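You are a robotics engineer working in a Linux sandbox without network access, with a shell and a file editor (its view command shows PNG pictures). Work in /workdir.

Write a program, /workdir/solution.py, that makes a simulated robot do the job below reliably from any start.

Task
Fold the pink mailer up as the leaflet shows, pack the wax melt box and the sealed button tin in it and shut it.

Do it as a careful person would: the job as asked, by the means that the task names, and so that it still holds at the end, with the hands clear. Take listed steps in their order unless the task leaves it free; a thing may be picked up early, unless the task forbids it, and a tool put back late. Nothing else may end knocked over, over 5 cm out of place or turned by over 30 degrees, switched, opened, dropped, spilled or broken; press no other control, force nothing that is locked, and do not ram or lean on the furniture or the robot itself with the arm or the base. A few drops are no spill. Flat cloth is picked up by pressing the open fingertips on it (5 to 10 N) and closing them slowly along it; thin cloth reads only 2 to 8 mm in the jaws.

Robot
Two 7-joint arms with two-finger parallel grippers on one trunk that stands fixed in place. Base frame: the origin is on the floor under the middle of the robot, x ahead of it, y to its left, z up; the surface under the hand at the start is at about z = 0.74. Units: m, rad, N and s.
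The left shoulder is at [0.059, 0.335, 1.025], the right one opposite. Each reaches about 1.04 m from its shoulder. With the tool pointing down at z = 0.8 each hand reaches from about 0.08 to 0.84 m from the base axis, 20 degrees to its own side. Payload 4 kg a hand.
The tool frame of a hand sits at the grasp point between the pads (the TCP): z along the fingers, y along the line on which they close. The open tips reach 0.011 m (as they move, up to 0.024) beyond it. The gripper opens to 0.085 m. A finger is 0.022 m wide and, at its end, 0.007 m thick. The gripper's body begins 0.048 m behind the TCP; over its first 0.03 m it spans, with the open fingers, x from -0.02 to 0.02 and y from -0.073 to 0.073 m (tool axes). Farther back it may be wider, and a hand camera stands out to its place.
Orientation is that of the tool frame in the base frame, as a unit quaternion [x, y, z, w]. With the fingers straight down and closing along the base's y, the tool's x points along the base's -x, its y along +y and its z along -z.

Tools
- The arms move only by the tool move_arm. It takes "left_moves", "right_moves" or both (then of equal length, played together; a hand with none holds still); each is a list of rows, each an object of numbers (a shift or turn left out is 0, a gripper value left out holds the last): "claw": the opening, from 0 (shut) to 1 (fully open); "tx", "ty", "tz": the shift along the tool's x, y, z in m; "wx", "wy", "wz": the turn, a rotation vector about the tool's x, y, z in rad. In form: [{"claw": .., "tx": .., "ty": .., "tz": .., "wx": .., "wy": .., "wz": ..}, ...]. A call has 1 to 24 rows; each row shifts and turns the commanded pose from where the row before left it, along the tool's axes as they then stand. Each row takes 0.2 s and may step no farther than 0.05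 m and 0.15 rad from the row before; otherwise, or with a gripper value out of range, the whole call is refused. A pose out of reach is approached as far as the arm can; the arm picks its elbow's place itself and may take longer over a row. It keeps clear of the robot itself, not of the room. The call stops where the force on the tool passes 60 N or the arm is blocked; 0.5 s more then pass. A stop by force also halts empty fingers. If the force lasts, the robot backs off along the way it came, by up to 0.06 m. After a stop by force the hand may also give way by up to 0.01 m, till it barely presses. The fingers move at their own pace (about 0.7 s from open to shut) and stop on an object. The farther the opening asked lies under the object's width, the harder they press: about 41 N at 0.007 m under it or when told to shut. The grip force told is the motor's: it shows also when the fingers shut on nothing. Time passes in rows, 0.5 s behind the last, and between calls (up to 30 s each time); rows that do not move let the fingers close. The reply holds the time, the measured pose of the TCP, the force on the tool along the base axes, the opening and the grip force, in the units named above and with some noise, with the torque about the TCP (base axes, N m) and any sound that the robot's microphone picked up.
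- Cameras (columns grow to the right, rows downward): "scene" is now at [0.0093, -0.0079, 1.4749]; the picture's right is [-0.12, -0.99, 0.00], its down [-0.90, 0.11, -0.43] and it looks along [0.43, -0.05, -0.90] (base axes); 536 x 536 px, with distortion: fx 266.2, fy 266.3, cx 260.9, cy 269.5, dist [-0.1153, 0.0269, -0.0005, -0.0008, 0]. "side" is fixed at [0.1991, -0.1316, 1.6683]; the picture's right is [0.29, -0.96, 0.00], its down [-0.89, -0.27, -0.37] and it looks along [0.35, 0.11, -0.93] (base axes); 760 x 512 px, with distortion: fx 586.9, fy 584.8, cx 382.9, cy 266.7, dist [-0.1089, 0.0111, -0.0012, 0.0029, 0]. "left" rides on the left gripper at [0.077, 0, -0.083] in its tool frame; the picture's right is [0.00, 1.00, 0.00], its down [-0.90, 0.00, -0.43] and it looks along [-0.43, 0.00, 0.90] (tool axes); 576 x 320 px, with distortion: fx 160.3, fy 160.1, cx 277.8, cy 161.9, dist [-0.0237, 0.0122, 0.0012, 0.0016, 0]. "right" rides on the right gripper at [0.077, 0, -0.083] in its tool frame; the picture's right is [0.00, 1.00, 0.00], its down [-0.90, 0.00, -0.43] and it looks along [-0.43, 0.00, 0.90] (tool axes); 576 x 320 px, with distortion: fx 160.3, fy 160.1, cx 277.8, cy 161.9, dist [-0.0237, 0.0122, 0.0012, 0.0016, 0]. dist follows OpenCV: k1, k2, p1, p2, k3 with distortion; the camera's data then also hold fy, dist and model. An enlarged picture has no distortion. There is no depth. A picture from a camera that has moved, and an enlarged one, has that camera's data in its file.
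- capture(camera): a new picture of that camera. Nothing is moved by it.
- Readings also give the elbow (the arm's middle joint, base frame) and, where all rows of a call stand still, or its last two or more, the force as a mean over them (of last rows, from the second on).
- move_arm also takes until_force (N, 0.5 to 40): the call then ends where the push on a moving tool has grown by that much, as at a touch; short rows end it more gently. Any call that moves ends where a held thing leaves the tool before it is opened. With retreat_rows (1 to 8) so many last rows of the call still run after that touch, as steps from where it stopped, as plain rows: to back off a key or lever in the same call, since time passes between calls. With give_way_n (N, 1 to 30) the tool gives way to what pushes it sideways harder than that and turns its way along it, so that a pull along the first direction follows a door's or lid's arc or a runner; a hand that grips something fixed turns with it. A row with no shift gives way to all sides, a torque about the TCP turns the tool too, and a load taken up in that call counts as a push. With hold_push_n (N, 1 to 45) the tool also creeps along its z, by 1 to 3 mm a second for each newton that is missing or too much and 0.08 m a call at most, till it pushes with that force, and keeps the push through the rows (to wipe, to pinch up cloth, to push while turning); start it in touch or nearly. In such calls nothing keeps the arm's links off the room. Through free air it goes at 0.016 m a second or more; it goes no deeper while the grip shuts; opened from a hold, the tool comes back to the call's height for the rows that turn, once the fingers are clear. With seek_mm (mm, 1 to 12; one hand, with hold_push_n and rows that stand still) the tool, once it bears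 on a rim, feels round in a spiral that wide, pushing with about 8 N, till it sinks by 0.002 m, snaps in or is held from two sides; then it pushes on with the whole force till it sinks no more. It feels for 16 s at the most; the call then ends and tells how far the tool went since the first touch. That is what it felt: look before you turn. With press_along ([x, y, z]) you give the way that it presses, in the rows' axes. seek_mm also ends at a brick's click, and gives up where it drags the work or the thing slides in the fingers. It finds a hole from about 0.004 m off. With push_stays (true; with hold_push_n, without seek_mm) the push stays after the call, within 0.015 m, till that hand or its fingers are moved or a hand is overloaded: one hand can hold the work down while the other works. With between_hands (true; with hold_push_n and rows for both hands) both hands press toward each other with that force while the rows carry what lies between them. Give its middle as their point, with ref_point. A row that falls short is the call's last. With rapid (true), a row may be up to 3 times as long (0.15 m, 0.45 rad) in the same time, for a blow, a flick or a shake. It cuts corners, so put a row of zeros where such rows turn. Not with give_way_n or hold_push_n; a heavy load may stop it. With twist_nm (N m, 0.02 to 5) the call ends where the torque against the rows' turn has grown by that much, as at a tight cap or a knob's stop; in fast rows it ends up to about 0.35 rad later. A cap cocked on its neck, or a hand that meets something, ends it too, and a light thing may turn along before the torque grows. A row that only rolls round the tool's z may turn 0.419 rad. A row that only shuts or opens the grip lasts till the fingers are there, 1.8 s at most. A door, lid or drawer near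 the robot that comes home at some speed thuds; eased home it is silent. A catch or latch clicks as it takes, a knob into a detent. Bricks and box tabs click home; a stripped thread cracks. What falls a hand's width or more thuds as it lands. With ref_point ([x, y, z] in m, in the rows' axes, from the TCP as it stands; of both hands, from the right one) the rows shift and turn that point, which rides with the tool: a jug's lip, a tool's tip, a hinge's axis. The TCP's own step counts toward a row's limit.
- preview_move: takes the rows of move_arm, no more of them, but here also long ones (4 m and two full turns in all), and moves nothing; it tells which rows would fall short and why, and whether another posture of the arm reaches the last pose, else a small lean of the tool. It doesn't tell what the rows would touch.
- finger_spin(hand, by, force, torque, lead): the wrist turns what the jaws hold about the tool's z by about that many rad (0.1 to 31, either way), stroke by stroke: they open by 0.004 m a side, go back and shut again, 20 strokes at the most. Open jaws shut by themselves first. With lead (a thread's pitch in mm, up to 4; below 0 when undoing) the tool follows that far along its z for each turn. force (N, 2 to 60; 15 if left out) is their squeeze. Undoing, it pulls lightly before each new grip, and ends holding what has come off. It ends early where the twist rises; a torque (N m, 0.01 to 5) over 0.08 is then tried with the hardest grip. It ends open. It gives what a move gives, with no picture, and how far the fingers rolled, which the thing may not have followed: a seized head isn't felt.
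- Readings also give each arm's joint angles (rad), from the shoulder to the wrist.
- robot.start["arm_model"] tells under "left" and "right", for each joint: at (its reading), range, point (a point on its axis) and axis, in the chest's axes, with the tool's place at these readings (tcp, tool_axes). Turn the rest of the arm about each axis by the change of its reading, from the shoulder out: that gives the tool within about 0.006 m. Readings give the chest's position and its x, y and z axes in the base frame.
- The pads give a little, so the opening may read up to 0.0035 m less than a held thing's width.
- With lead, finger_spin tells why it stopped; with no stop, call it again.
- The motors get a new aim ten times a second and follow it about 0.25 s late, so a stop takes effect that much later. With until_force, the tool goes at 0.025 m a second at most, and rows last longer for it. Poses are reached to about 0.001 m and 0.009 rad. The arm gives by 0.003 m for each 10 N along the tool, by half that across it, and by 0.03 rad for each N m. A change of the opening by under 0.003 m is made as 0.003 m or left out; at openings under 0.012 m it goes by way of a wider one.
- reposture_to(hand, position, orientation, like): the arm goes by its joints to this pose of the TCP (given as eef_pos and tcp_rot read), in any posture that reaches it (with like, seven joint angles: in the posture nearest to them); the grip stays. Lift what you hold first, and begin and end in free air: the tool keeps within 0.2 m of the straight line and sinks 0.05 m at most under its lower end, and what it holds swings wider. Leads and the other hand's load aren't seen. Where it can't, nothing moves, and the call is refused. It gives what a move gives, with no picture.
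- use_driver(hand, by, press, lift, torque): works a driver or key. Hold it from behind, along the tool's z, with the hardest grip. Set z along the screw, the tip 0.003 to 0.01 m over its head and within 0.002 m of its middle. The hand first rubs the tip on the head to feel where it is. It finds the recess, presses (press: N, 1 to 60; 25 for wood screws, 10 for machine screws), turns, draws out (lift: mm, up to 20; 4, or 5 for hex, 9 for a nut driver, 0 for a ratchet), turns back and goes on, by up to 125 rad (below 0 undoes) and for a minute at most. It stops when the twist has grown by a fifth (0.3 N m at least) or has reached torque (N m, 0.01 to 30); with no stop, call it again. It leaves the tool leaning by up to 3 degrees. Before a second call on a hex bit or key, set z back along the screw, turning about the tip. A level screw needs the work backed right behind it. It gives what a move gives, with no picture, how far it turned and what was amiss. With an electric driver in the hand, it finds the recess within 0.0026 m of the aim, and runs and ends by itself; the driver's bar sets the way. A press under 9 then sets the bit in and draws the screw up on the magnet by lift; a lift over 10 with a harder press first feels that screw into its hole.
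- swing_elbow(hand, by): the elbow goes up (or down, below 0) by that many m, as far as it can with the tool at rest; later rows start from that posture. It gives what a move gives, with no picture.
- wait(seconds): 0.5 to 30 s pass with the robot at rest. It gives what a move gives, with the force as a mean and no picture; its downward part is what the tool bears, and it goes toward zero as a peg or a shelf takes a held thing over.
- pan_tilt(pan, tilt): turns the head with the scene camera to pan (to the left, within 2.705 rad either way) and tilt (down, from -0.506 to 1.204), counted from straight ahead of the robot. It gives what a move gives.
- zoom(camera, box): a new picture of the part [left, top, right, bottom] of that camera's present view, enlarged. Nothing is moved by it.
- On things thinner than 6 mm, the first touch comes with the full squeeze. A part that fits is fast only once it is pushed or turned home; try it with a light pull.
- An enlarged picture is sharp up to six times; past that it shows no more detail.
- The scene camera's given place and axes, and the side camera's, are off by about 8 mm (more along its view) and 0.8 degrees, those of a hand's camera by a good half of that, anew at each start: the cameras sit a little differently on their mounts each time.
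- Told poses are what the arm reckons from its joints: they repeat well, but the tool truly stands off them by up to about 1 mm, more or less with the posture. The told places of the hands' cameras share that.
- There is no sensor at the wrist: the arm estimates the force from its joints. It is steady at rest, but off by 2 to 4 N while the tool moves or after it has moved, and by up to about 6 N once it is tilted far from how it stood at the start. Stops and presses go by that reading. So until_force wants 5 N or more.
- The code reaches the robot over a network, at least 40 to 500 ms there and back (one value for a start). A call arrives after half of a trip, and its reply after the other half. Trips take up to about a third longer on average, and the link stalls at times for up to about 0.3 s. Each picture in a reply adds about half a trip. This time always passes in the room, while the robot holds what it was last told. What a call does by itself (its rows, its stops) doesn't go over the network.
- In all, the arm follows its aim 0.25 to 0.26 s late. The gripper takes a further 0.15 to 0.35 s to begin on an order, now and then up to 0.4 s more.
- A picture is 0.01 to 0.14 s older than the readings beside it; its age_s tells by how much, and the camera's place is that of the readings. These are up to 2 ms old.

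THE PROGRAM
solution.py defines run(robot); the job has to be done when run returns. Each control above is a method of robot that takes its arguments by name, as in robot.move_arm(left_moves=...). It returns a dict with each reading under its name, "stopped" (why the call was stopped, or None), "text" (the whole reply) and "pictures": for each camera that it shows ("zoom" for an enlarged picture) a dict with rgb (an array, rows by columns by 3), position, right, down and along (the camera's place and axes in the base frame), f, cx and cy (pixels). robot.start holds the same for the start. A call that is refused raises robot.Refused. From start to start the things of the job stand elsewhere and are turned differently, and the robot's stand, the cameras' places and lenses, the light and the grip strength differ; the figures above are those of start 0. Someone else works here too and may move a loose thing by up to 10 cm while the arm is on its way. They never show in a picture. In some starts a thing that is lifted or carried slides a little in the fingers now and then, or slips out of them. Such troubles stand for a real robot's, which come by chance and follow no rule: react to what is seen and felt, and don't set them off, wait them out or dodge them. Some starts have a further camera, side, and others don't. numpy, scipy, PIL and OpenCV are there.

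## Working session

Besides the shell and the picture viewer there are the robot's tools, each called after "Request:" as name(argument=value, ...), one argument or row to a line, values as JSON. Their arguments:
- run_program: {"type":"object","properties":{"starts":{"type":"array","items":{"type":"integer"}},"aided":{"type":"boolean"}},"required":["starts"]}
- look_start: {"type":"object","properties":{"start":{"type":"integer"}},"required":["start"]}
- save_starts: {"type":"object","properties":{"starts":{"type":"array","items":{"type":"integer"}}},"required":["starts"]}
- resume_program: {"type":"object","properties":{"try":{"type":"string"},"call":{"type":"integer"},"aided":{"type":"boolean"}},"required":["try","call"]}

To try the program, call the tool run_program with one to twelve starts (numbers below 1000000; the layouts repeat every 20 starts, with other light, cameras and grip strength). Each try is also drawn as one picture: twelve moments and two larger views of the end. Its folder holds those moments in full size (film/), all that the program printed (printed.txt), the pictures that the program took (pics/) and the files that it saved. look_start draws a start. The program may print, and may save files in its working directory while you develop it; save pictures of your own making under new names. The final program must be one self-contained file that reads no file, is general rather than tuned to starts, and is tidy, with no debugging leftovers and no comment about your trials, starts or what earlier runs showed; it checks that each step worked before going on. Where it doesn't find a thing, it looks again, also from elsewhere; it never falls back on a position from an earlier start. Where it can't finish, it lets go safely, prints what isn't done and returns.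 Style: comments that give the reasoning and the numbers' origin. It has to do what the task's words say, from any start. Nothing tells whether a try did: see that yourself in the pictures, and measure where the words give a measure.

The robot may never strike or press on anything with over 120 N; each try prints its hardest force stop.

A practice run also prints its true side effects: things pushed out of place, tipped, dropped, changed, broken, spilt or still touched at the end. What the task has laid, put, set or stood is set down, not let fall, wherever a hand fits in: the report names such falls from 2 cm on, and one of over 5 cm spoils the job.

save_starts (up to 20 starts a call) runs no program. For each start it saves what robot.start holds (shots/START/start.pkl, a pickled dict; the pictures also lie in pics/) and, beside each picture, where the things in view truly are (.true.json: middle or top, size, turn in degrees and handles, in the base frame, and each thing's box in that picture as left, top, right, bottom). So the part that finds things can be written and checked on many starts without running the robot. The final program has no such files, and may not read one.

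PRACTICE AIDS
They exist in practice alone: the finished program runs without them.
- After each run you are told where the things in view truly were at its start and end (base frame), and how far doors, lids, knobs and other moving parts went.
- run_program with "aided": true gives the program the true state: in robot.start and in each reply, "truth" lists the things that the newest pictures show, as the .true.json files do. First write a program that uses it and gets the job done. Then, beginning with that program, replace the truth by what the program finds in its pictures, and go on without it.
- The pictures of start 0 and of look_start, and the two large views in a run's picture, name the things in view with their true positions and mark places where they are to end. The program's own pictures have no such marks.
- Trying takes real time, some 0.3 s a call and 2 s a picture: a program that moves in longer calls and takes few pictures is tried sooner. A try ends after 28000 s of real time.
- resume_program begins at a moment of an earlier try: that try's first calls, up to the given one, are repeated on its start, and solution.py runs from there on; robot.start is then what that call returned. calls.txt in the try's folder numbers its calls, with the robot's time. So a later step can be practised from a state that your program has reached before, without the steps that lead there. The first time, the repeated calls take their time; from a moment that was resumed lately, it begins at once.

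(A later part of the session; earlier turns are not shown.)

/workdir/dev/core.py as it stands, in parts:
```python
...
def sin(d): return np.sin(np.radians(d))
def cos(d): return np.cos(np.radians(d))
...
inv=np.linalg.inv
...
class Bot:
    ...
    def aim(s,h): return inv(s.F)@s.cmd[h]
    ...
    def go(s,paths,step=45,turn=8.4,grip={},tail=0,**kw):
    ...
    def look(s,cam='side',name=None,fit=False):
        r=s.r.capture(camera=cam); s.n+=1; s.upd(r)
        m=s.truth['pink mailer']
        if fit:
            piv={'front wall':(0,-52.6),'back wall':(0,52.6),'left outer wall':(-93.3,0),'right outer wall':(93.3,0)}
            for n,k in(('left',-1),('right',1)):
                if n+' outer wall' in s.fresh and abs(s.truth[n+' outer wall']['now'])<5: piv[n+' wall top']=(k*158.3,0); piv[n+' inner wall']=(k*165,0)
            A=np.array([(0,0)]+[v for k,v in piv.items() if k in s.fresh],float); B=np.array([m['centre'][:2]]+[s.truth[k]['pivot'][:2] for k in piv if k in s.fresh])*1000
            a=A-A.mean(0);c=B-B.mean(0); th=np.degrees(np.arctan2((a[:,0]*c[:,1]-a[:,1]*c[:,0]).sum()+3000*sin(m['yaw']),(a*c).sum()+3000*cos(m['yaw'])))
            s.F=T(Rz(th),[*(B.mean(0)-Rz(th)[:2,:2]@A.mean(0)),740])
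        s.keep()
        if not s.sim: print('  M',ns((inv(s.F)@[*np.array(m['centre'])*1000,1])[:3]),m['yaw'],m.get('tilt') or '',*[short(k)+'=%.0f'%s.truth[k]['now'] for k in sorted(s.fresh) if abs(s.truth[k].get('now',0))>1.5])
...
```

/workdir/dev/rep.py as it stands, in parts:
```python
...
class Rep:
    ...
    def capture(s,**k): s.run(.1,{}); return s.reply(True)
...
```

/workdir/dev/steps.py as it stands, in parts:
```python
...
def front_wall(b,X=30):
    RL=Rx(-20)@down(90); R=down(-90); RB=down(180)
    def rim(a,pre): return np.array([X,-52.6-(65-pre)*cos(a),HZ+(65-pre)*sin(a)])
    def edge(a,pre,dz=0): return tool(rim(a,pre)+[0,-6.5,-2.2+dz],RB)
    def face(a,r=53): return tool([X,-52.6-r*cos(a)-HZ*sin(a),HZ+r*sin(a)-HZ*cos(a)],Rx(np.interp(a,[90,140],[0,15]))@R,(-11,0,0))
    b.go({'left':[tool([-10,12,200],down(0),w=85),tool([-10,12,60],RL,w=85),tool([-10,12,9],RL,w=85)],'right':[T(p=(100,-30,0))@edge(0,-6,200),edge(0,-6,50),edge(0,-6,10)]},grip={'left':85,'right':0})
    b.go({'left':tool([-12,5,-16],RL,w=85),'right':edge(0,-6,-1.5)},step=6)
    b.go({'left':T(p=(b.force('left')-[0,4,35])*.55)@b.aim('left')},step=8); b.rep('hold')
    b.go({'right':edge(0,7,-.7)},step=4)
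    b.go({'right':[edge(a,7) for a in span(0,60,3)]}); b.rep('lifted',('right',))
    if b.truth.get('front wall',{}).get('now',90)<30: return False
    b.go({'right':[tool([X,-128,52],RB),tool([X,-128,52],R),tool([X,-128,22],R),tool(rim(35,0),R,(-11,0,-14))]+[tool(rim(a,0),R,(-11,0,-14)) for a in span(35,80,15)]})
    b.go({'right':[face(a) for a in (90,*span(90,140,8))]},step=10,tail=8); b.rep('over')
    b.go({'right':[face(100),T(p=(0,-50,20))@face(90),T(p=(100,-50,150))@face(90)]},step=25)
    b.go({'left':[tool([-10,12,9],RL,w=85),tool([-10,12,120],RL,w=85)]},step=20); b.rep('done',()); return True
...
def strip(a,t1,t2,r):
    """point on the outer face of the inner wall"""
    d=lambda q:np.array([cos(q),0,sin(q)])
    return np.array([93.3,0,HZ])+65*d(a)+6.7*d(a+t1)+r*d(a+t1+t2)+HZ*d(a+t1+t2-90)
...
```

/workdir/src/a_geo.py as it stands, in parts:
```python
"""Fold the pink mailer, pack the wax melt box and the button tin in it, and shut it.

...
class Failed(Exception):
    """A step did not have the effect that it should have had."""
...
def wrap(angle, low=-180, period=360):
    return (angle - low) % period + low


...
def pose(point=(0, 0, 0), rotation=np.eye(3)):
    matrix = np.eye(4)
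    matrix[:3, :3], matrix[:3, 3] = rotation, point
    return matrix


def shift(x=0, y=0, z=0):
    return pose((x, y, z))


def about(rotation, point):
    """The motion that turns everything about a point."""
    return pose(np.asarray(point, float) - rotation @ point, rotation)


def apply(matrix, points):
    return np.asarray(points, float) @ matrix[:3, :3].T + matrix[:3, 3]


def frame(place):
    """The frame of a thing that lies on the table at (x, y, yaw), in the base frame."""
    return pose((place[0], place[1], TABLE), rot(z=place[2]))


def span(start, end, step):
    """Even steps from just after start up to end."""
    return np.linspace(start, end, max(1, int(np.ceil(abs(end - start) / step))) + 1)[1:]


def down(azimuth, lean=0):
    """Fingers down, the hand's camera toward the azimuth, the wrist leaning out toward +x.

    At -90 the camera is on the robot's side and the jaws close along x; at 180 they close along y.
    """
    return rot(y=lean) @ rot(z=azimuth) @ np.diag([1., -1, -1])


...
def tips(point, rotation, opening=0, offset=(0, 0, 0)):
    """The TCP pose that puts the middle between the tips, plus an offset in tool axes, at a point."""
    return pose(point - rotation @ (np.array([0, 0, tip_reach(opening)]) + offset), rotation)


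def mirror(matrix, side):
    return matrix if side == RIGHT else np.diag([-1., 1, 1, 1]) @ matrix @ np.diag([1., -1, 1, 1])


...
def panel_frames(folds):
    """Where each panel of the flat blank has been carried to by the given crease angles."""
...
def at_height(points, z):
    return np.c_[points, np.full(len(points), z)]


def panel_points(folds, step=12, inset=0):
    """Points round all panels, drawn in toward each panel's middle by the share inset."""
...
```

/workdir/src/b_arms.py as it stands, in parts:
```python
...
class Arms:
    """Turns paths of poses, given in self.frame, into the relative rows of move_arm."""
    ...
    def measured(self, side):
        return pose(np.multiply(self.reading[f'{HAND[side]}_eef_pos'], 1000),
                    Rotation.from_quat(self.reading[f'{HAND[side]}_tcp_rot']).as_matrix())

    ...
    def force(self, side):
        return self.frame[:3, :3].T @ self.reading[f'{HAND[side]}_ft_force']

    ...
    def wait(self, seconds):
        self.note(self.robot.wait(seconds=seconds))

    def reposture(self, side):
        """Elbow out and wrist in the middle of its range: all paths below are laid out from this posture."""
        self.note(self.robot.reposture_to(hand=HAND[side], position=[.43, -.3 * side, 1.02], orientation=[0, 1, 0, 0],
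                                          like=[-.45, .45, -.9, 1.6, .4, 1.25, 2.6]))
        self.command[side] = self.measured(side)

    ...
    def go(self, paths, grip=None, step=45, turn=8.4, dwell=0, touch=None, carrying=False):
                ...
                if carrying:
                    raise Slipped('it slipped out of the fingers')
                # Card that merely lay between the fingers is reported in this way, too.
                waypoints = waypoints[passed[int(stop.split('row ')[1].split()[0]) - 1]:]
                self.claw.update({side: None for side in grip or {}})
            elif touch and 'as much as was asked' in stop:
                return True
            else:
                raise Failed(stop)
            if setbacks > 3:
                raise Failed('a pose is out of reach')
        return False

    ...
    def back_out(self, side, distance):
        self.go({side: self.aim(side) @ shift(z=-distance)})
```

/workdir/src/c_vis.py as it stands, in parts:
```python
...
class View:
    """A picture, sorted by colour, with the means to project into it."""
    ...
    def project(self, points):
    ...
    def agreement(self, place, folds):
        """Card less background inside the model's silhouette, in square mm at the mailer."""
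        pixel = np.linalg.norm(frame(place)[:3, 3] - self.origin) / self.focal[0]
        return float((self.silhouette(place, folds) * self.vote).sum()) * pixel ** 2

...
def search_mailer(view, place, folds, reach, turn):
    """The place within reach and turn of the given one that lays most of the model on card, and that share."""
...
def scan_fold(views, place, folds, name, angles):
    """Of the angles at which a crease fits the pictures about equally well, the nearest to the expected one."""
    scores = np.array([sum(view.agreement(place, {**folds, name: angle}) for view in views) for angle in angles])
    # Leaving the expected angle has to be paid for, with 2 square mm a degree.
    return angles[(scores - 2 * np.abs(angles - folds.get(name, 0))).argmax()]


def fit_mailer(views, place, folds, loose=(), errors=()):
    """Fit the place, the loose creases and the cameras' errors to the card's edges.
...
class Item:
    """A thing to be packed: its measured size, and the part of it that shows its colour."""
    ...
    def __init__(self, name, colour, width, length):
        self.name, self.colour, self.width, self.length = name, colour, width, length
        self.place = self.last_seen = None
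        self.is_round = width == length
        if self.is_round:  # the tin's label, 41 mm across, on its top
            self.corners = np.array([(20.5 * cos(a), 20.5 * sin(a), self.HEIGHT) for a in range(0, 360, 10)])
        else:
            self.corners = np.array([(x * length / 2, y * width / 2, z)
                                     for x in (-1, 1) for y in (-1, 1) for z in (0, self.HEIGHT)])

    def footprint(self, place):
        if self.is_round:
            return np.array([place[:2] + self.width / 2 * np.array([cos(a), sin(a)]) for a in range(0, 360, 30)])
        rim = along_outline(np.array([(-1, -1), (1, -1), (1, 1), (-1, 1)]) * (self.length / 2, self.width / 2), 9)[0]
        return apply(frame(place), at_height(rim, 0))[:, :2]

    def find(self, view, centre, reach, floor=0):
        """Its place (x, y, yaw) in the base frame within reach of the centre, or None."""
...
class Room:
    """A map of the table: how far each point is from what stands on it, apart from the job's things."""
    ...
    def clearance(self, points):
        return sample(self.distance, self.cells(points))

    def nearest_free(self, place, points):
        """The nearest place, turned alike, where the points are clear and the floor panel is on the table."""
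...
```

View /workdir/dev/v.png

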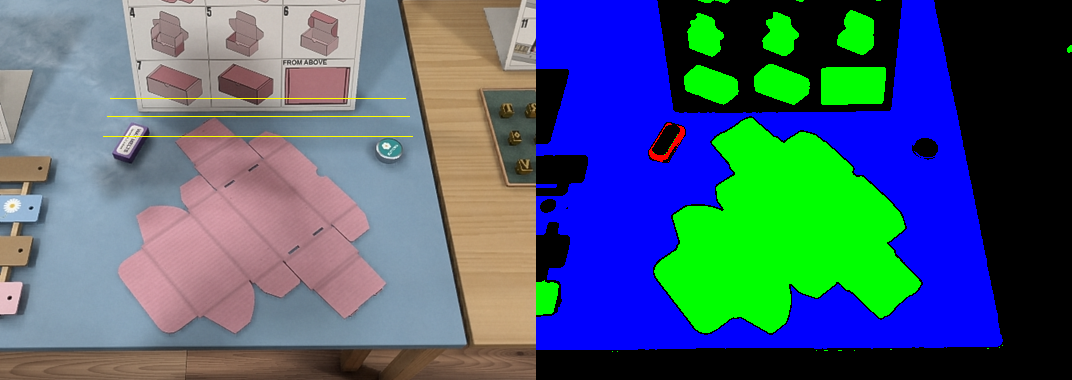

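```bash
cd /workdir && ls src && cat > src/d_job.py <<'E'

# ---------------------------------------------------------------- the job

BENCH = np.array([455., 0, -90])  # where both arms keep clear of their joints' ends at every fold
CENTROID = np.array([0, 60., 0])  # of the flat blank
READY = tips([250, -40, 150], down(-90))  # beside the mailer, clear of its raised lid and wings
AWAY = tips([380, -70, 270], down(-90))  # from BENCH: out of the scene camera's way
# The holding hand pinches the front wall beside its thumb notch and leans out of the other's way.
HOLD = pose([30, FRONT, 52], down(0, 25))
EDGEWISE = down(90, 90)  # fingers level, from the right, to pinch a panel of the flat blank by its faces


def lid_frame(lid, flap=0):
    """Carries a point of the flat lid, or flap, to where it stands with the back wall upright."""
    return panel_frames({'back': 90, 'lid': lid, 'flap': flap})['flap']


def between(start, end, share):
    """The frame part way between two places, turning about the blank's centroid."""
    first, last = (np.r_[apply(frame(place), CENTROID)[:2], place[2]] for place in (start, end))
    return frame(first + share * (last - first)) @ shift(*-CENTROID)


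def place_of(matrix):
    return np.array([*matrix[:2, 3], wrap(np.degrees(np.arctan2(matrix[1, 0], matrix[0, 0])), -270)])


def gap(points, others):
    return np.linalg.norm(points[:, None, :2] - others[None, :, :2], axis=2).min()


class Job:
    def __init__(self, robot):
        self.robot, self.arms = robot, Arms(robot)
        self.errors = {camera: np.zeros(6) for camera in ('scene', 'left', 'right')}
        self.wax, self.tin = Item('wax melt box', 'purple', 36, 78), Item('button tin', 'teal', 48, 48)
        self.folds, self.room, self.bench = {}, None, BENCH
        self.holder = None  # the hand that pinches the front wall
        self.carried = None  # the hand that carries an item, and the height of its tips when it took it
        self.set_place(BENCH)

    def set_place(self, place):
        self.place = np.array(place, float)
        self.arms.frame = frame(place)

    def local(self, points):
        """Points on the table, from the base frame into the mailer's."""
        return apply(inv(self.arms.frame), at_height(np.atleast_2d(points)[:, :2], TABLE))

    def in_room(self, matrix, place=BENCH):
        """A pose laid out for a mailer at that place, wherever the mailer is now."""
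        return inv(self.arms.frame) @ frame(place) @ matrix

    def move(self, side, path, grip=None, **options):
        """Move one hand along a path written for the right hand."""
        path = [mirror(matrix, side) for matrix in (path if isinstance(path, list) else [path])]
        return self.arms.go({side: path}, grip=None if grip is None else {side: grip}, **options)

    def hands_away(self):
        self.arms.go({side: self.in_room(mirror(AWAY, side)) for side in HAND if side != self.holder})

    # ---- looking

    def scene_view(self, box=None):
        """An enlarged part of the head camera's picture; by default the part round the mailer."""
        if box is None:
            corners = apply(self.arms.frame, [(x, y, 0) for x in (-280, 280) for y in (-160, 330)])
            pixels = self.whole_scene.project(corners)
            box = np.clip([*pixels.min(0), *pixels.max(0)], 0, self.whole_scene.red.shape[0])
        reading = self.robot.zoom(camera='scene', box=[int(value) for value in box])
        limbs = []
        for side, hand in HAND.items():
            tool = self.arms.measured(side)
            wrist = apply(tool, (0, 0, -310))
            limbs += [(point, 65) for point in (*np.linspace(apply(tool, (0, 0, -120)), wrist, 6),
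                                                *np.linspace(wrist, np.multiply(self.arms.reading[f'{hand}_elbow'], 1000), 10))]
        return View(reading['pictures']['zoom'], self.errors['scene'], limbs)

    def hand_view(self, side):
        other = self.arms.measured(-side)
        limbs = [(apply(other, (0, 0, -back)), 60) for back in range(120, 330, 30)]
        return View(self.robot.capture(camera=HAND[side])['pictures'][HAND[side]], self.errors[HAND[side]], limbs)

    def measure(self, hands=(), **ranges):
        """Measure the mailer's place and the creases named, each within its range. True if it has been moved."""
        views = [self.scene_view()] + [self.hand_view(side) for side in hands]
        ranges = {name.replace('_', ' '): limits for name, limits in ranges.items()}
        start = self.place
        if not self.holder:
            # Anyone may have pushed it since the last look.
            moved, _ = search_mailer(views[0], start, self.folds, 120, 32)
            if views[0].agreement(moved, self.folds) > views[0].agreement(start, self.folds) + 1500:
                start = moved
        for name, (low, high) in ranges.items():
            self.folds[name] = scan_fold(views, start, self.folds, name, np.arange(low, high + 1, 4.))
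        place, self.folds, support = fit_mailer(views, start, self.folds, list(ranges))
        if support < 40:
            raise Failed('the mailer is not to be seen where it was')
        distance = gap(place[None], self.place[None]) + 3 * abs(wrap(place[2] - self.place[2]))
        self.set_place(place)
        return distance > 15

    def survey(self):
        """Find the blank, calibrate the cameras on it, find the items and map the table."""
        for side in HAND:
            self.arms.reposture(side)
        self.robot.pan_tilt(pan=0, tilt=1.1)
        self.arms.go({side: self.in_room(mirror(AWAY, side)) for side in HAND}, grip={side: 0 for side in HAND})
        self.whole_scene = View(self.robot.capture(camera='scene')['pictures']['scene'], self.errors['scene'])
        place, score = search_mailer(self.whole_scene, BENCH, {}, 260, 180)
        if score < .6:
            raise Failed('no flat pink blank is to be seen')
        self.set_place(place_of(frame(place)))
        # The cameras sit a few mm off their given places. One blank seen from five places tells how far.
        views = [self.scene_view()]
        over_blank = (*apply(self.arms.frame, CENTROID)[:2] - (60, 0), -90)
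        for side in HAND:
            for view_pose in (tips([170, 20, 170], down(-90)), tips([-60, 20, 200], down(180))):
                self.arms.go({side: self.in_room(mirror(view_pose, side), over_blank)})
                views.append(self.hand_view(side))
            self.hands_away()
        views.append(self.scene_view())
        for error in self.errors.values():
            error[:] = 0
        places = [fit_mailer([view], self.place, {})[0] for view in (views[0], views[-1])]
        if np.abs(places[0] - places[1]).max() > 3:
            raise Failed('the blank was moved while it was being looked at')
        place = places[0]
        for _ in range(2):
            place, _, support = fit_mailer(views[:-1], place, {}, errors=list(self.errors.values()))
        if support < 500:
            raise Failed('the pictures of the blank do not agree')
        self.set_place(place)
        view = self.find_items(self.wax, self.tin)
        self.room = Room(view, np.vstack([apply(self.arms.frame, panel_points({}))[:, :2],
                                          *(item.footprint(item.place) for item in (self.wax, self.tin))]))
        # Folded, the mailer and the hands behind it take the room of this strip.
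        self.bench = self.room.nearest_free(BENCH, at_height([(x, 205) for x in range(-120, 121, 20)]
                                                             + [(x, 0) for x in (-235, 235)], 0))

    def find_items(self, *items):
        """Look over the whole table for the items; returns the head camera's view of it."""
        self.hands_away()
        view = self.scene_view([95, 105, 435, 385])
        for item in items:
            item.place = item.find(view, (560, 0), 540)
            for spot in (item.last_seen, (0, 0), (-230, 150), (230, 150), (-300, 0), (300, 0)):
                if item.place is None and spot is not None:
                    self.look_closer(item, np.array(spot, float) if np.size(spot) == 2 else self.local(spot)[0, :2])
            if item.place is None:
                raise Failed(f'the {item.name} is nowhere to be seen')
            item.last_seen = item.place
        return view

    def look_closer(self, item, spot):
        """Look for an item round a spot of the mailer's frame with a hand's camera, from well above the lid."""
        side = -self.holder if self.holder else RIGHT if spot[0] > 0 else LEFT
        self.move(side, tips([side * spot[0], min(spot[1], 120), 270], down(-100)))
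        item.place = item.find(self.hand_view(side), apply(self.arms.frame, (*spot, 0)), 260)
        self.hands_away()

    # ---- carrying the items

    def grasps(self, item, side, place):
        """The azimuths, in the mailer's frame, with which that hand can take the item at that place, best first."""
        # The wrist's range, for the right hand in the base frame, turns with the arm about its shoulder.
        bearing = np.degrees(np.arctan2(side * place[1] + 335, place[0] - 59))
        last = 168 + bearing
        if item.is_round:
            azimuths = np.arange(last - 15, last - 196, -30)
        else:
            azimuths = wrap(side * place[2], last - 180, 180) - np.array([0, 180])
        return list(side * azimuths - self.place[2])

    def free_grasp(self, item, side, box_place=None):
        """An azimuth with which the hand comes down on the item clear of the raised mailer; None if there is none."""
        raised = panel_points(self.folds)
        raised = apply(frame(self.place if box_place is None else box_place), raised[raised[:, 2] > 20])
        for azimuth in self.grasps(item, side, item.place):
            x, y, _ = apply(inv(frame((*item.place[:2], azimuth + self.place[2]))), raised).T
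            # The hand seen from above, with 10 mm to spare: body and open jaws, and its camera.
            if not np.any((np.abs(x) < 55) & (np.abs(y) < 85) | (x > 0) & (x < 108) & (np.abs(y) < 58)):
                return azimuth
        return None

    def round_the_lid(self, side, point, azimuth, z, opening):
        """Poses that lead from beside the mailer to a point near it, round its lid and wings."""
        if 'back' not in self.folds:
            return [tips([*point[:2], z], down(azimuth), opening)]
        wide = side * max(side * point[0], 255)
        return [tips([side * 255, -10, z], down(-90), opening), tips([wide, point[1], z], down(azimuth), opening),
                tips([*point[:2], z], down(azimuth), opening)]

    def pick(self, item):
        """Take an item off the table; returns the hand and the azimuth of its grasp."""
        side = RIGHT if self.local(item.place)[0, 0] * (abs(self.place[2] + 90) < 5) - item.place[1] > 0 else LEFT
        opening = item.width + 30

        def over(z):
            return tips([*self.local(item.place)[0, :2], z], down(azimuth), item.width)

        def still_there():
            seen = item.find(self.hand_view(side), item.place, 170)
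            if seen is None:
                raise Failed(f'the {item.name} is not where it was')
            moved, item.place, item.last_seen = gap(seen[None], item.place[None]), seen, seen
            return moved < 12

        azimuth = self.free_grasp(item, side)
        if azimuth is None:
            raise Failed(f'the {item.name} lies too near the mailer')
        self.arms.go({side: self.round_the_lid(side, self.local(item.place)[0], azimuth, 130, item.width)},
                     grip={side: opening})
        for z in (45, None):
            if not still_there():
                raise Failed(f'the {item.name} has been moved')
            if not item.is_round:
                azimuth += wrap(item.place[2] - self.place[2] - azimuth, -90, 180)
            self.arms.go({side: over(z or 28)})
        # Deep, for a sure hold, yet above the card, should the item lie beside the blank.
        if self.arms.go({side: over(GRASP_HEIGHT)}, touch=12):
            raise Failed(f'the fingers came down on something at the {item.name}')
        self.arms.grip(side, item.width - 5)  # about 15 N: firm, and no harm to a carton
        if abs(self.arms.opening(side) - item.width + .5) > 2.5:
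            raise Failed(f'the fingers did not close on the {item.name}')
        self.carried = side
        return side, azimuth

    def set_down(self, side, item, point, azimuth, floor=0):
        def over(z):
            return tips([*point[:2], floor + GRASP_HEIGHT + z], down(azimuth), item.width)

        self.arms.go({side: over(18)}, carrying=True)
        self.arms.go({side: over(.3)}, touch=8, carrying=True)  # it may have slid down in the fingers
        self.arms.grip(side, item.width + 7)
        self.carried = None

    def park(self, item, swept):
        """Set an item aside, clear of the points that the work will sweep over."""
        other = self.tin if item is self.wax else self.wax
        side, azimuth = self.pick(item)
        x, y = (grid.ravel() for grid in np.meshgrid(np.arange(300, 700, 10), -side * np.arange(100, 400, 10)))
        spots = np.c_[x, y]
        room = np.min([np.linalg.norm(spots[:, None] - swept[:, :2], axis=2).min(1) - item.length / 2 - 30,
                       np.linalg.norm(spots - other.place[:2], axis=1) - 130, self.room.clearance(spots) - 75,
                       x - self.room.front - 60, y - self.room.right - 40], axis=0)
        # Best beside the lid, where a hand can later fetch it past the raised box.
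        spot = spots[(20 * np.maximum(0, -room) + np.linalg.norm(spots - (600, -side * 260), axis=1)).argmin()]
        start, goal = self.local([item.place[:2], spot])
        turned = -90 - side * 30 - 90 - self.place[2]
        self.arms.go({side: [tips([*start[:2], CARRY_HEIGHT], down(azimuth), item.width),
                             tips([*goal[:2], CARRY_HEIGHT], down(turned), item.width)]}, carrying=True)
        self.set_down(side, item, goal, turned)
        self.arms.back_out(side, 130)
        item.last_seen = np.r_[spot, 0]

    # ---- laying the blank out

    def route(self):
        """Places along which the flat blank can slide to where it is folded: lid away, as near the bench as may be."""
        points = panel_points({}, 25)
        goal = self.room.nearest_free(BENCH - (15, 0, 0), points)
        # Nearer to the robot, the left arm needs the blank a little to the right to bend its elbow enough.
        goal = self.room.nearest_free(goal - (0, .3 * (BENCH[0] - 15 - goal[0]), 0), points)
        shares = span(0, 1, 1 / max(1, abs(goal[2] - self.place[2]) / 8, gap(goal[None], self.place[None]) / 25))
        return [self.room.nearest_free(place_of(between(self.place, goal, share)), points) for share in shares[:-1]] + [goal]

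    def lay_out(self):
        """Clear the items out of the way and slide the blank square in front of the robot."""
        for _ in range(12):
            route = self.route()
            side_lanes = [(x, y, 0) for x in range(-280, 281, 20) for y in (-45, 0, 45)]
            swept = np.vstack([apply(frame(place), panel_points({}, 20)) for place in route]
                              + [apply(between(route[-1], self.bench, share), side_lanes) for share in (0, .5, 1)])
            in_the_way = [item for item in (self.wax, self.tin) if gap(item.footprint(item.place), swept) < 16]
            if in_the_way:
                self.hands_away()
                self.park(in_the_way[0], swept)
                self.find_items(self.wax, self.tin)
            elif np.all(np.abs(route[-1] - self.place) < (9, 12, 3)):
                return
            else:
                self.drag([place for place in route if abs(place[2] - self.place[2]) <= 48])
        raise Failed('the blank does not follow the fingers')

    def drag(self, route):
        """Slide the blank along the places with a fingertip of each hand pressed on it."""
        start, half_way = self.place, place_of(between(self.place, route[-1], .5))
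        spots = panel_points({}, 12, .55)
        spots = spots[[PANELS_TO_PRESS_ON(spot) for spot in spots]]
        on_table = np.minimum(*(apply(frame(place), spots)[:, 0] for place in (start, route[-1]))) > self.room.front + 30
        x, y, _ = apply(frame(half_way), spots).T
        # Far apart and on a line through the centroid, the two fingers steer it best.
        away = np.abs(x - apply(frame(half_way), CENTROID)[0])
        spot = {side: spots[(-side * y - .4 * away + 1000 * on_table).argmax()] for side in HAND}

        def finger(side, z):
            return tips([*spot[side][:2], z], down(180 - 45 * side - half_way[2]))

        self.arms.go({side: [finger(side, 150), finger(side, 60)] for side in HAND}, grip={side: 0 for side in HAND})
        if not self.measure():
            self.arms.go({side: finger(side, 9) for side in HAND})
            self.arms.go({side: finger(side, -1) for side in HAND}, step=5)  # the arms give: about 7 N each
            motions = [self.in_room(np.eye(4), place) for place in route]
            self.arms.go({side: [motion @ finger(side, -1) for motion in motions] for side in HAND}, step=12, turn=5)
            self.set_place(route[-1])
        self.arms.go({side: shift(z=140) @ self.arms.aim(side) for side in HAND})
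        self.measure()

    # ---- holding the mailer by its front wall

    def check_pinch(self, side, what):
        if not 1.5 < self.arms.opening(side) < 4.5:
            raise Failed(f'the {HAND[side]} hand does not hold the {what}')

    def hold(self, side):
        """Have that hand pinch the front wall and keep it upright."""
        if self.holder == side:
            return self.check_pinch(side, 'front wall')
        if self.holder:
            self.move(side, [pose([150, FRONT, 170], down(0, 40)), HOLD @ shift(z=-60), HOLD], 50)
            self.arms.grip(side, 0)
            self.check_pinch(side, 'front wall')
            self.let_go()
            self.holder = side
            return None
        for _ in range(3):
            # A wall that has sprung back is taken as it leans, then set upright.
            leaning = about(rot(x=.7 * (90 - self.folds['front'])), [0, FRONT, MID]) @ HOLD
            self.move(side, leaning @ shift(z=-90), 50)
            if not self.measure([side]):
                break
        self.move(side, [leaning @ shift(z=-45), leaning])
        self.arms.grip(side, 0)
        self.holder = side
        self.check_pinch(side, 'front wall')
        self.move(side, HOLD)
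        self.folds['front'] = 90
        return None

    def let_go(self):
        if self.holder:
            side, self.holder = self.holder, None
            self.arms.grip(side, 50)
            self.arms.back_out(side, 60)
            self.move(side, pose([170, FRONT, 180], down(0, 30)))

    def slide(self, goal):
        """Slide the held mailer over the table."""
        self.arms.go({self.holder: self.in_room(mirror(HOLD, self.holder), goal)}, step=20, turn=4)
        self.set_place(goal)

    # ---- folding
    # Creases spring back by almost half of the angle that they were bent to, so each is bent well beyond its place.

    def front_wall(self):
        """The left hand holds the floor down; a right fingertip lifts the wall's edge and bends it over."""
        x, spread = 30, rot(x=-20) @ down(90)

        def rim(angle, inward=0):
            return np.array([x, FRONT - (WALL - inward) * cos(angle), MID + (WALL - inward) * sin(angle)])

        def on_edge(angle, inward, dz=0):
            return tips(rim(angle, inward) + (0, -6.5, dz - 2.2), down(180))

        def under_rim(angle):
            return tips(rim(angle), down(-90), offset=(-11, 0, -14))

        def on_face(angle, radius=53):
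            point = [x, FRONT - radius * cos(angle) - MID * sin(angle), MID + radius * sin(angle) - MID * cos(angle)]
            return tips(point, rot(x=np.interp(angle, [90, 140], [0, 15])) @ down(-90), offset=(-11, 0, 0))

        def on_floor(z, y=12):
            return tips([-10, y, z], spread, 85)

        self.arms.go({LEFT: [tips([-10, 12, 200], down(0), 85), on_floor(100)], RIGHT: shift(100, -30) @ on_edge(0, -6, 200)},
                     grip={LEFT: 85, RIGHT: 0})
        if self.measure([LEFT, RIGHT], front=(0, 88)):
            raise Moved('the blank has been moved')
        flat = self.folds['front'] < 25
        self.move(RIGHT, on_edge(0, -6, 50))
        self.arms.go({LEFT: on_floor(9), RIGHT: on_edge(0, -6, 10 if flat else 50)})
        # The arms give by 1 mm for 1.9 N: this presses with some 35 N, and the second move trims it to that.
        self.arms.go({LEFT: shift(-2) @ on_floor(-16, 5), RIGHT: on_edge(0, -6, -1.5 if flat else 50)}, step=6)
        self.arms.go({LEFT: shift(*.55 * (self.arms.force(LEFT) - (0, 4, 35))) @ self.arms.aim(LEFT)}, step=8)
        if flat:
            # Pushed end on, the card's edge sticks to the finger and rides up with it.
            self.move(RIGHT, on_edge(0, 7, -.7), step=4)
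            self.move(RIGHT, [on_edge(angle, 7) for angle in span(0, 60, 3)])
        self.move(RIGHT, [tips([x, -128, 52], down(180)), tips([x, -128, 52], down(-90)), tips([x, -128, 22], down(-90))]
                  + [under_rim(35)])
        self.move(RIGHT, [under_rim(angle) for angle in span(35, 80, 15)])
        self.move(RIGHT, [on_face(angle) for angle in (90, *span(90, 140, 8))], step=10, dwell=8)
        self.move(RIGHT, [on_face(100), shift(0, -50, 20) @ on_face(90), shift(100, -50, 150) @ on_face(90)], step=25)
        self.arms.go({LEFT: [on_floor(9), on_floor(120)]}, step=20)
        self.folds['front'] = 76
        self.move(RIGHT, READY)
        self.measure([LEFT], front=(0, 100))
        if self.folds['front'] < 50:
            raise Failed('the front wall has not stayed up')

    def back_wall(self):
        """Tip the blank by its front wall until the right hand can pinch the lid, and swing the lid over."""
        self.hold(LEFT)
        begin = max(0, self.folds.get('back', 0))
        self.folds.setdefault('lid', 0)

        def carried(angle):
            # Once the lid has risen clear of the leaflet, the hands take the mailer on to the bench.
            tip = about(rot(y=-np.interp(angle, [0, 48], [18, 0])), [-110, 0, 0])
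            share = np.interp(angle, [max(48, begin), max(96, begin + 30)], [0, 1])
            return inv(self.arms.frame) @ between(self.place, self.bench, share) @ tip

        def holder(angle):
            # The front wall is rolled out of the lid's way toward the end.
            return about(rot(x=np.interp(angle, [0, 48, 90, 150], [8, 0, 0, 25])), [0, FRONT, MID]) @ mirror(HOLD, LEFT)

        def on_lid(angle, lid):
            return panel_frames({'back': angle, 'lid': lid})['lid'] @ pose([104, 172, MID], EDGEWISE)

        grasp = carried(begin) @ on_lid(begin, self.folds['lid'])
        self.move(RIGHT, [tips([250, 50, 220], down(180)), tips([250, 130, 200], down(90, 30)), grasp @ shift(z=-75)], 50)
        self.arms.go({LEFT: carried(begin) @ holder(begin)}, turn=4)
        self.move(RIGHT, grasp, step=20)
        self.arms.grip(RIGHT, 0)
        self.check_pinch(RIGHT, 'lid')
        # The lid is bent back on the way, so that it passes over the front wall and later stays open.
        angles = span(begin, 150, 8)
        lids = np.interp(angles, [max(56, begin), 150], [self.folds['lid'], -50])
        self.arms.go({LEFT: [carried(angle) @ holder(angle) for angle in angles],
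                      RIGHT: [carried(angle) @ on_lid(angle, lid) for angle, lid in zip(angles, lids)]}, step=20)
        self.set_place(self.bench)
        self.folds.update(back=86, lid=-27)
        self.check_pinch(RIGHT, 'lid')
        for depth in (8, 14, 20):
            self.move(RIGHT, shift(0, -.3 * depth, -.95 * depth) @ on_lid(150, -50), step=4)
            if self.arms.force(RIGHT)[2] > 27:
                break
        self.arms.wait(10)  # a crease that is held takes a little more set
        self.move(RIGHT, on_lid(150, -50))
        self.arms.grip(RIGHT, 25)
        shares = span(0, 1, 1 / 6)
        self.arms.go({LEFT: [holder(150 - 60 * share) for share in shares],
                      RIGHT: [on_lid(150 - 56 * share, -50 + 25 * share) for share in shares]})
        self.arms.grip(RIGHT, 55)
        self.arms.back_out(RIGHT, 80)
        self.inspect_side(RIGHT, back=(0, 110), lid=(-50, 10))
        if self.folds['back'] < 72:
            raise Failed('the back wall has not stayed up')

    def inspect_side(self, side, **ranges):
        """Measure from above that side of the box, where its walls and ears show against the table."""
        self.check_pinch(-side, 'front wall')
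        self.move(side, [tips([230, 20, 120], down(180, 40)), tips([160, 0, 75], down(180, 40))], 0)
        self.measure([side], **ranges)

    def ears(self, side):
        """Sweep both ears of one side in with the closed fingertips."""
        self.hold(-side)
        names = [f'{HAND[side]} {end} ear' for end in ('back', 'front')]

        def at(x, y, z=15, yaw=0):
            return tips([x + 4, y, z], rot(z=yaw) @ down(-90, 50))

        self.move(side, [at(200, 97, 90), at(170, 97, 25), at(118, 97)], 0)
        self.move(side, [at(122, 72), at(122, 52), at(112, 36), at(100, 24), at(88, 21, yaw=-10), at(70, 24, yaw=-20),
                         at(53, 34, yaw=-25)], step=12, dwell=2)
        self.move(side, [at(75, 15, yaw=-10), at(120, 10, 20), at(170, 0, 30), at(170, -76, 25), at(122, -76)])
        self.move(side, [at(122, -52), at(112, -36), at(100, -24), at(91, -21.6), at(58, -22.5)], step=12, dwell=2)
        self.move(side, [at(120, -15, 20), at(190, 0, 60)])
        self.folds.update({name: 85 for name in names})
        self.inspect_side(side, back=(60, 110), **{name: (0, 120) for name in names})
        if min(self.folds[name] for name in names) < 55:
            raise Failed('an ear has not stayed in')

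    def nudge(self, side):
        """Push the back wall upright: the side walls only lock between walls that stand within 5 degrees."""
        def at(x, y, z=36):
            return tips([x, y, z], down(180, 75))

        self.move(side, [at(190, 95, 50), at(70, 95)], 0)
        self.move(side, at(70, 61), step=10, dwell=3)
        self.move(side, [at(70, 85), at(190, 85, 50)])

    def side_wall(self, side):
        """Lift a side strip, roll it over the ears between the jaws and press its tabs into the floor."""
        self.hold(-side)
        if side == LEFT:
            self.nudge(side)
        outer, top, inner = (f'{HAND[side]} {part}' for part in ('outer', 'top', 'inner'))

        def tipped(angle):
            return mirror(about(rot(y=-angle), [-100, 0, 0]) @ mirror(HOLD, LEFT), side)

        def finger(point, opening=0, edge=0):  # the upper finger's pad, or its outer edge, at a point
            return mirror(tips(point, down(-90, 55), opening, (0, opening / 2 + edge, 0)), side)

        def under_strip(angle, radius):
            # Lifted near its end, the strip bends at all three creases in these proportions.
            frames = panel_frames({'right outer': angle, 'right top': .34 * angle, 'right inner': .26 * angle})
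            return apply(frames['right inner'], (165 + radius, 0, 0))

        def jaws(lean, z, opening=44, x=95.5):  # the outer finger's pad at x
            return tips([x, 0, z], down(-90, lean), opening, (0, -opening / 2, 0))

        self.arms.go({side: finger([280, 0, 60])}, grip={side: 0})
        self.arms.go({side: finger([260, 0, 28]), -side: tipped(14)})
        self.arms.go({side: finger([198, 0, 24])})
        self.arms.go({side: [finger([200, 0, 38])] + [finger(under_strip(angle, 42), edge=6.2) for angle in range(24, 65, 8)],
                      -side: [tipped(7), tipped(0)]}, step=20)
        self.arms.go({side: finger(under_strip(64, 36), 44, 6.2)}, grip={side: 44}, dwell=3)
        self.move(side, [jaws(55, 54, x=108), jaws(50, 54)], step=10)
        self.move(side, [jaws(35, 52), jaws(20, 48)], step=10, turn=5)
        self.move(side, [jaws(5, 40), jaws(0, 31)], step=10, turn=5)
        self.arms.clicks = 0
        for opening in (36, 28, 20, 13):
            self.move(side, jaws(0, 30, opening), opening, dwell=2)
        for _ in range(3):
            # Three layers of card are 9.4 mm thick.
            self.move(side, jaws(0, 30, 9.4, 94.7), 7, dwell=3)
            self.arms.wait(1)
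            self.move(side, jaws(0, 14, 9.4, 94.7), step=3)
            self.move(side, jaws(0, 21, 9.4, 94.7), step=6)
            if self.arms.clicks:
                break
            self.arms.grip(side, 16)
        self.arms.grip(side, 30)
        self.arms.back_out(side, 90)
        self.folds.update({outer: 90, top: 82, inner: 98, f'{HAND[side]} front ear': 90, f'{HAND[side]} back ear': 90})
        self.inspect_side(side, back=(70, 110), **{outer: (30, 94)})
        if self.folds[outer] < 78:
            raise Failed(f'the {HAND[side]} wall has not locked')

    # ---- packing

    def pack(self, item, x):
        """Put an item on the box's floor at x."""
        self.find_items(item)
        side = RIGHT if self.local(item.place)[0, 0] > 0 else LEFT
        if self.free_grasp(item, side) is None:
            # Slide the box out of the hand's way, over the part of the table where it lay flat.
            goals = [self.bench + (dx, side * dy, 0) for dy in range(0, 131, 10) for dx in (0, -20, -40)]
            self.hold(self.holder or side)
            self.slide(next((goal for goal in goals if self.free_grasp(item, side, goal + (6, -6 * side, 0)) is not None),
                            goals[-1]))
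        self.let_go()
        self.hands_away()
        self.measure()
        side, azimuth = self.pick(item)
        way = self.round_the_lid(side, self.local(item.place)[0], azimuth, CARRY_HEIGHT, item.width)[::-1]

        def over(x, y, z):
            return tips([x, y, z], down(-90), item.width)

        # Low all the way, and over the wall with only 10 mm to spare, so that a slip is no long fall.
        self.arms.go({side: way + [over(side * 180, -10, CARRY_HEIGHT), over(side * 150, -10, WALL + 18), over(x, -6, WALL + 18),
                                   over(x, 0, WALL - 10)]}, carrying=True)
        self.set_down(side, item, (x, 0), -90, CARD)
        if item is self.wax:
            # The hand is too wide to set it by the wall, so closed fingers push it over to make room for the tin.
            def finger(x, z):
                return tips([x, 0, z], down(-90))

            self.arms.go({side: over(x, 0, 32)})
            self.arms.go({side: finger(x + 32, 32)}, grip={side: 0}, dwell=4)
            self.arms.go({side: [finger(x + 32, 12), finger(x + 5, 12), finger(x + 15, 12)]}, step=10)
            x += 15
        self.arms.go({side: [over(x, 0, 60), over(x, -5, 110)]})
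        view = self.hand_view(side)
        self.measure([side])
        item.place = item.find(view, self.place, 130, CARD)
        self.move(side, READY)
        if item.place is None or np.any(np.abs(self.local(item.place)[0, :2]) > (70, 35)):
            raise Failed(f'the {item.name} is not to be seen in the box')

    # ---- shutting

    def flap(self):
        """Pinch the tuck flap from the side and crease it."""
        self.hold(LEFT)
        self.slide(self.bench)
        self.inspect_side(RIGHT, lid=(-50, 10), flap=(0, 80))
        lid, begin = self.folds['lid'], self.folds['flap']

        def pinch(angle):
            return lid_frame(lid, angle) @ pose([74, 246, MID], EDGEWISE)

        self.move(RIGHT, [tips([230, 20, 120], down(180, 40)), shift(130) @ pinch(begin), shift(70) @ pinch(begin), pinch(begin)], 70)
        self.arms.grip(RIGHT, 0)
        self.check_pinch(RIGHT, 'flap')
        self.move(RIGHT, [pinch(angle) for angle in span(begin, 110, 8)], dwell=2)
        self.check_pinch(RIGHT, 'flap')
        self.move(RIGHT, [pinch(angle) for angle in span(110, 62, 8)])
        self.arms.grip(RIGHT, 30)
        self.arms.back_out(RIGHT, 110)
        self.folds['flap'] = 58

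    def wing(self, side):
        """Fold a wing onto the lid between the jaws; it springs back to about a right angle."""
        self.hold(-side)
        name, lid = f'{HAND[side]} wing', lid_frame(self.folds['lid'])

        def jaws(x, before, opening=42):  # the front pad that far before the lid
            return lid @ tips([x, 177, MID + before], EDGEWISE, opening, (0, -opening / 2, 0))

        self.move(side, [jaws(190, -30), jaws(120, -30)], 42)
        self.move(side, [jaws(120, 5), jaws(114, 22), jaws(102, 37), jaws(85, 39), jaws(50, 37)], step=12)
        self.move(side, jaws(48, 5.5, 7), 7, dwell=4)
        self.move(side, jaws(48, 40, 55), 55, dwell=2)
        self.move(side, jaws(190, 40, 55))
        self.folds[name] = 94
        self.inspect_side(side, lid=(-50, 10), flap=(30, 90), **{name: (0, 120)})
        if self.folds[name] < 65:
            raise Failed(f'the {name} has not stayed folded')

    def shut(self):
        """The left hand holds the box down by a wall; the right curls the flap in behind the front wall and presses."""
        self.hold(RIGHT)

        def on_wall(z, x=89.5):
            return tips([x, 0, z], down(180, 84), 70, (-11, 0, 0))

        def on_card(lid, flap, radius):
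            return apply(lid_frame(lid, flap), [15, FLAP + radius, 0])

        def on_flap(lid, flap, radius, tilt=0):  # the finger nearer the robot on the flap's outer face
            return tips(on_card(lid, flap, radius), rot(x=tilt) @ down(180, 20), 48, (-11, -24, 0))

        def astride(lid, flap, radius):  # and the other finger, 48 mm away, on the lid
            corner = MID * np.tan(np.radians(flap / 2))
            arm = radius + corner
            behind = np.sqrt(48 ** 2 - (arm * sin(flap)) ** 2) - arm * cos(flap) - corner
            _, y, z = on_card(lid, 0, -behind) - on_card(lid, flap, radius)
            return on_flap(lid, flap, radius, np.degrees(np.arctan2(z, y)))

        def on_lid(lid, behind, tilt=0, dz=0):  # the far finger on the lid, the near one clear of the box
            return tips(on_card(lid, 0, -behind) + (0, 0, dz), rot(x=tilt) @ down(180, 20), 72, (-11, 36, 0))

        self.move(LEFT, [on_wall(130, 190), on_wall(90), on_wall(74)], 70)
        self.move(LEFT, on_wall(52), step=5)  # 15 mm under the wall's top: about 27 N
        self.let_go()
        start = (self.folds['lid'], self.folds['flap'], 30)
        behind = shift(y=12) @ on_flap(*start)
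        self.move(RIGHT, [shift(160, -100, 50) @ behind, shift(160, 0, 40) @ behind, shift(0, 10, 30) @ behind, behind], 48)
        self.move(RIGHT, [on_flap(*values) for values in np.linspace(start, (34, 72, 33), 12)])
        self.move(RIGHT, [astride(*values) for values in np.linspace((38, 74, 34), (47, 122, 37), 10)])
        self.move(RIGHT, [astride(lid, 122, 37) for lid in span(47, 66, 3)])
        self.move(RIGHT, on_lid(66, 50, 12), 72, dwell=3)
        self.move(RIGHT, [on_lid(*values) for values in np.linspace((68, 50, 12), (90, 44, 0), 8)])
        self.move(RIGHT, on_lid(90, 44, dz=-7), step=4)  # about 9 N
        self.move(RIGHT, [on_lid(90, 44, dz=10), on_lid(90, 44, dz=100)], step=15)
        self.move(LEFT, [on_wall(92), on_wall(172, 190)])
        self.folds.update(lid=90, flap=89)
        self.arms.wait(3)
        self.arms.go({side: mirror(tips([190, 0, 75], down(180, 40)), side) for side in HAND}, grip={side: 0 for side in HAND})
        self.measure(list(HAND), lid=(-30, 94), flap=(30, 94))
        if self.folds['lid'] < 84 or self.folds['flap'] < 78:
            raise Failed('the lid has not stayed shut')
        self.hands_away()

    # ---- the order of things, and what happens when a step fails

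    def steps(self):
        """In the leaflet's order."""
        return [('find the mailer and the items', self.survey),
                ('lay the blank out', self.lay_out),
                ('fold the front wall', self.front_wall),
                ('fold the back wall', self.back_wall),
                ('fold the right ears', lambda: self.ears(RIGHT)),
                ('fold the left ears', lambda: self.ears(LEFT)),
                ('lock the left wall', lambda: self.side_wall(LEFT)),
                ('lock the right wall', lambda: self.side_wall(RIGHT)),
                ('pack the wax melt box', lambda: self.pack(self.wax, -20)),
                ('pack the button tin', lambda: self.pack(self.tin, 19)),
                ('crease the flap', self.flap),
                ('fold the right wing', lambda: self.wing(RIGHT)),
                ('fold the left wing', lambda: self.wing(LEFT)),
                ('shut the lid', self.shut)]

    def withdraw(self):
        """Set down what is carried, open the jaws, and back both hands out the way their fingers point."""
        arms = self.arms
        for side in HAND:
            arms.command[side] = arms.measured(side)
        if self.carried:
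            arms.go({self.carried: shift(z=-arms.aim(self.carried)[2, 3]) @ arms.aim(self.carried)}, touch=8)
        for side in sorted(HAND, key=lambda side: side == self.holder):
            arms.grip(side, min(85, arms.opening(side) + 20))
            if arms.aim(side)[2, 3] < 240:
                arms.back_out(side, 70)
                arms.go({side: shift(z=max(0, 240 - arms.aim(side)[2, 3])) @ arms.aim(side)})
        self.holder = self.carried = None
        self.hands_away()

    def attempt(self, title, step):
        for _ in range(4):
            try:
                step()
                return True
            except (Failed, self.robot.Refused) as trouble:
                print(f'{title}: {trouble}')
                if isinstance(trouble, Slipped):
                    self.carried = None
            try:
                self.withdraw()
            except (Failed, self.robot.Refused) as trouble:
                print(f'backing off: {trouble}')
        return False


def run(robot):
    job = Job(robot)
    steps = job.steps()
    for index, (title, step) in enumerate(steps):
        if not job.attempt(title, step):
            print('Not done:', ', '.join(title for title, _ in steps[index:]))
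            return
    print('The mailer is folded, packed and shut.')
E
python3 - <<'E'
s=open('/workdir/src/d_job.py').read()
s=s.replace("        spots = spots[[PANELS_TO_PRESS_ON(spot) for spot in spots]]\n","")
s=s.replace("EDGEWISE = down(90, 90)","GRASP_HEIGHT = 4.5  # of the tips, when they take an item\nCARRY_HEIGHT = 36  # of the tips: the item just clears the other item and the rack\nEDGEWISE = down(90, 90)")
s=s.replace("raise Moved(","raise Failed(")
open('/workdir/src/d_job.py','w').write(s)
s=open('/workdir/src/c_vis.py').read()
s=s.replace("self.name, self.colour, self.width, self.length, self.place = name, colour, width, length, None","self.name, self.colour, self.width, self.length = name, colour, width, length\n        self.place = self.last_seen = None")
open('/workdir/src/c_vis.py','w').write(s)
E
```

```text
a_geo.py
b_arms.py
c_vis.py
```

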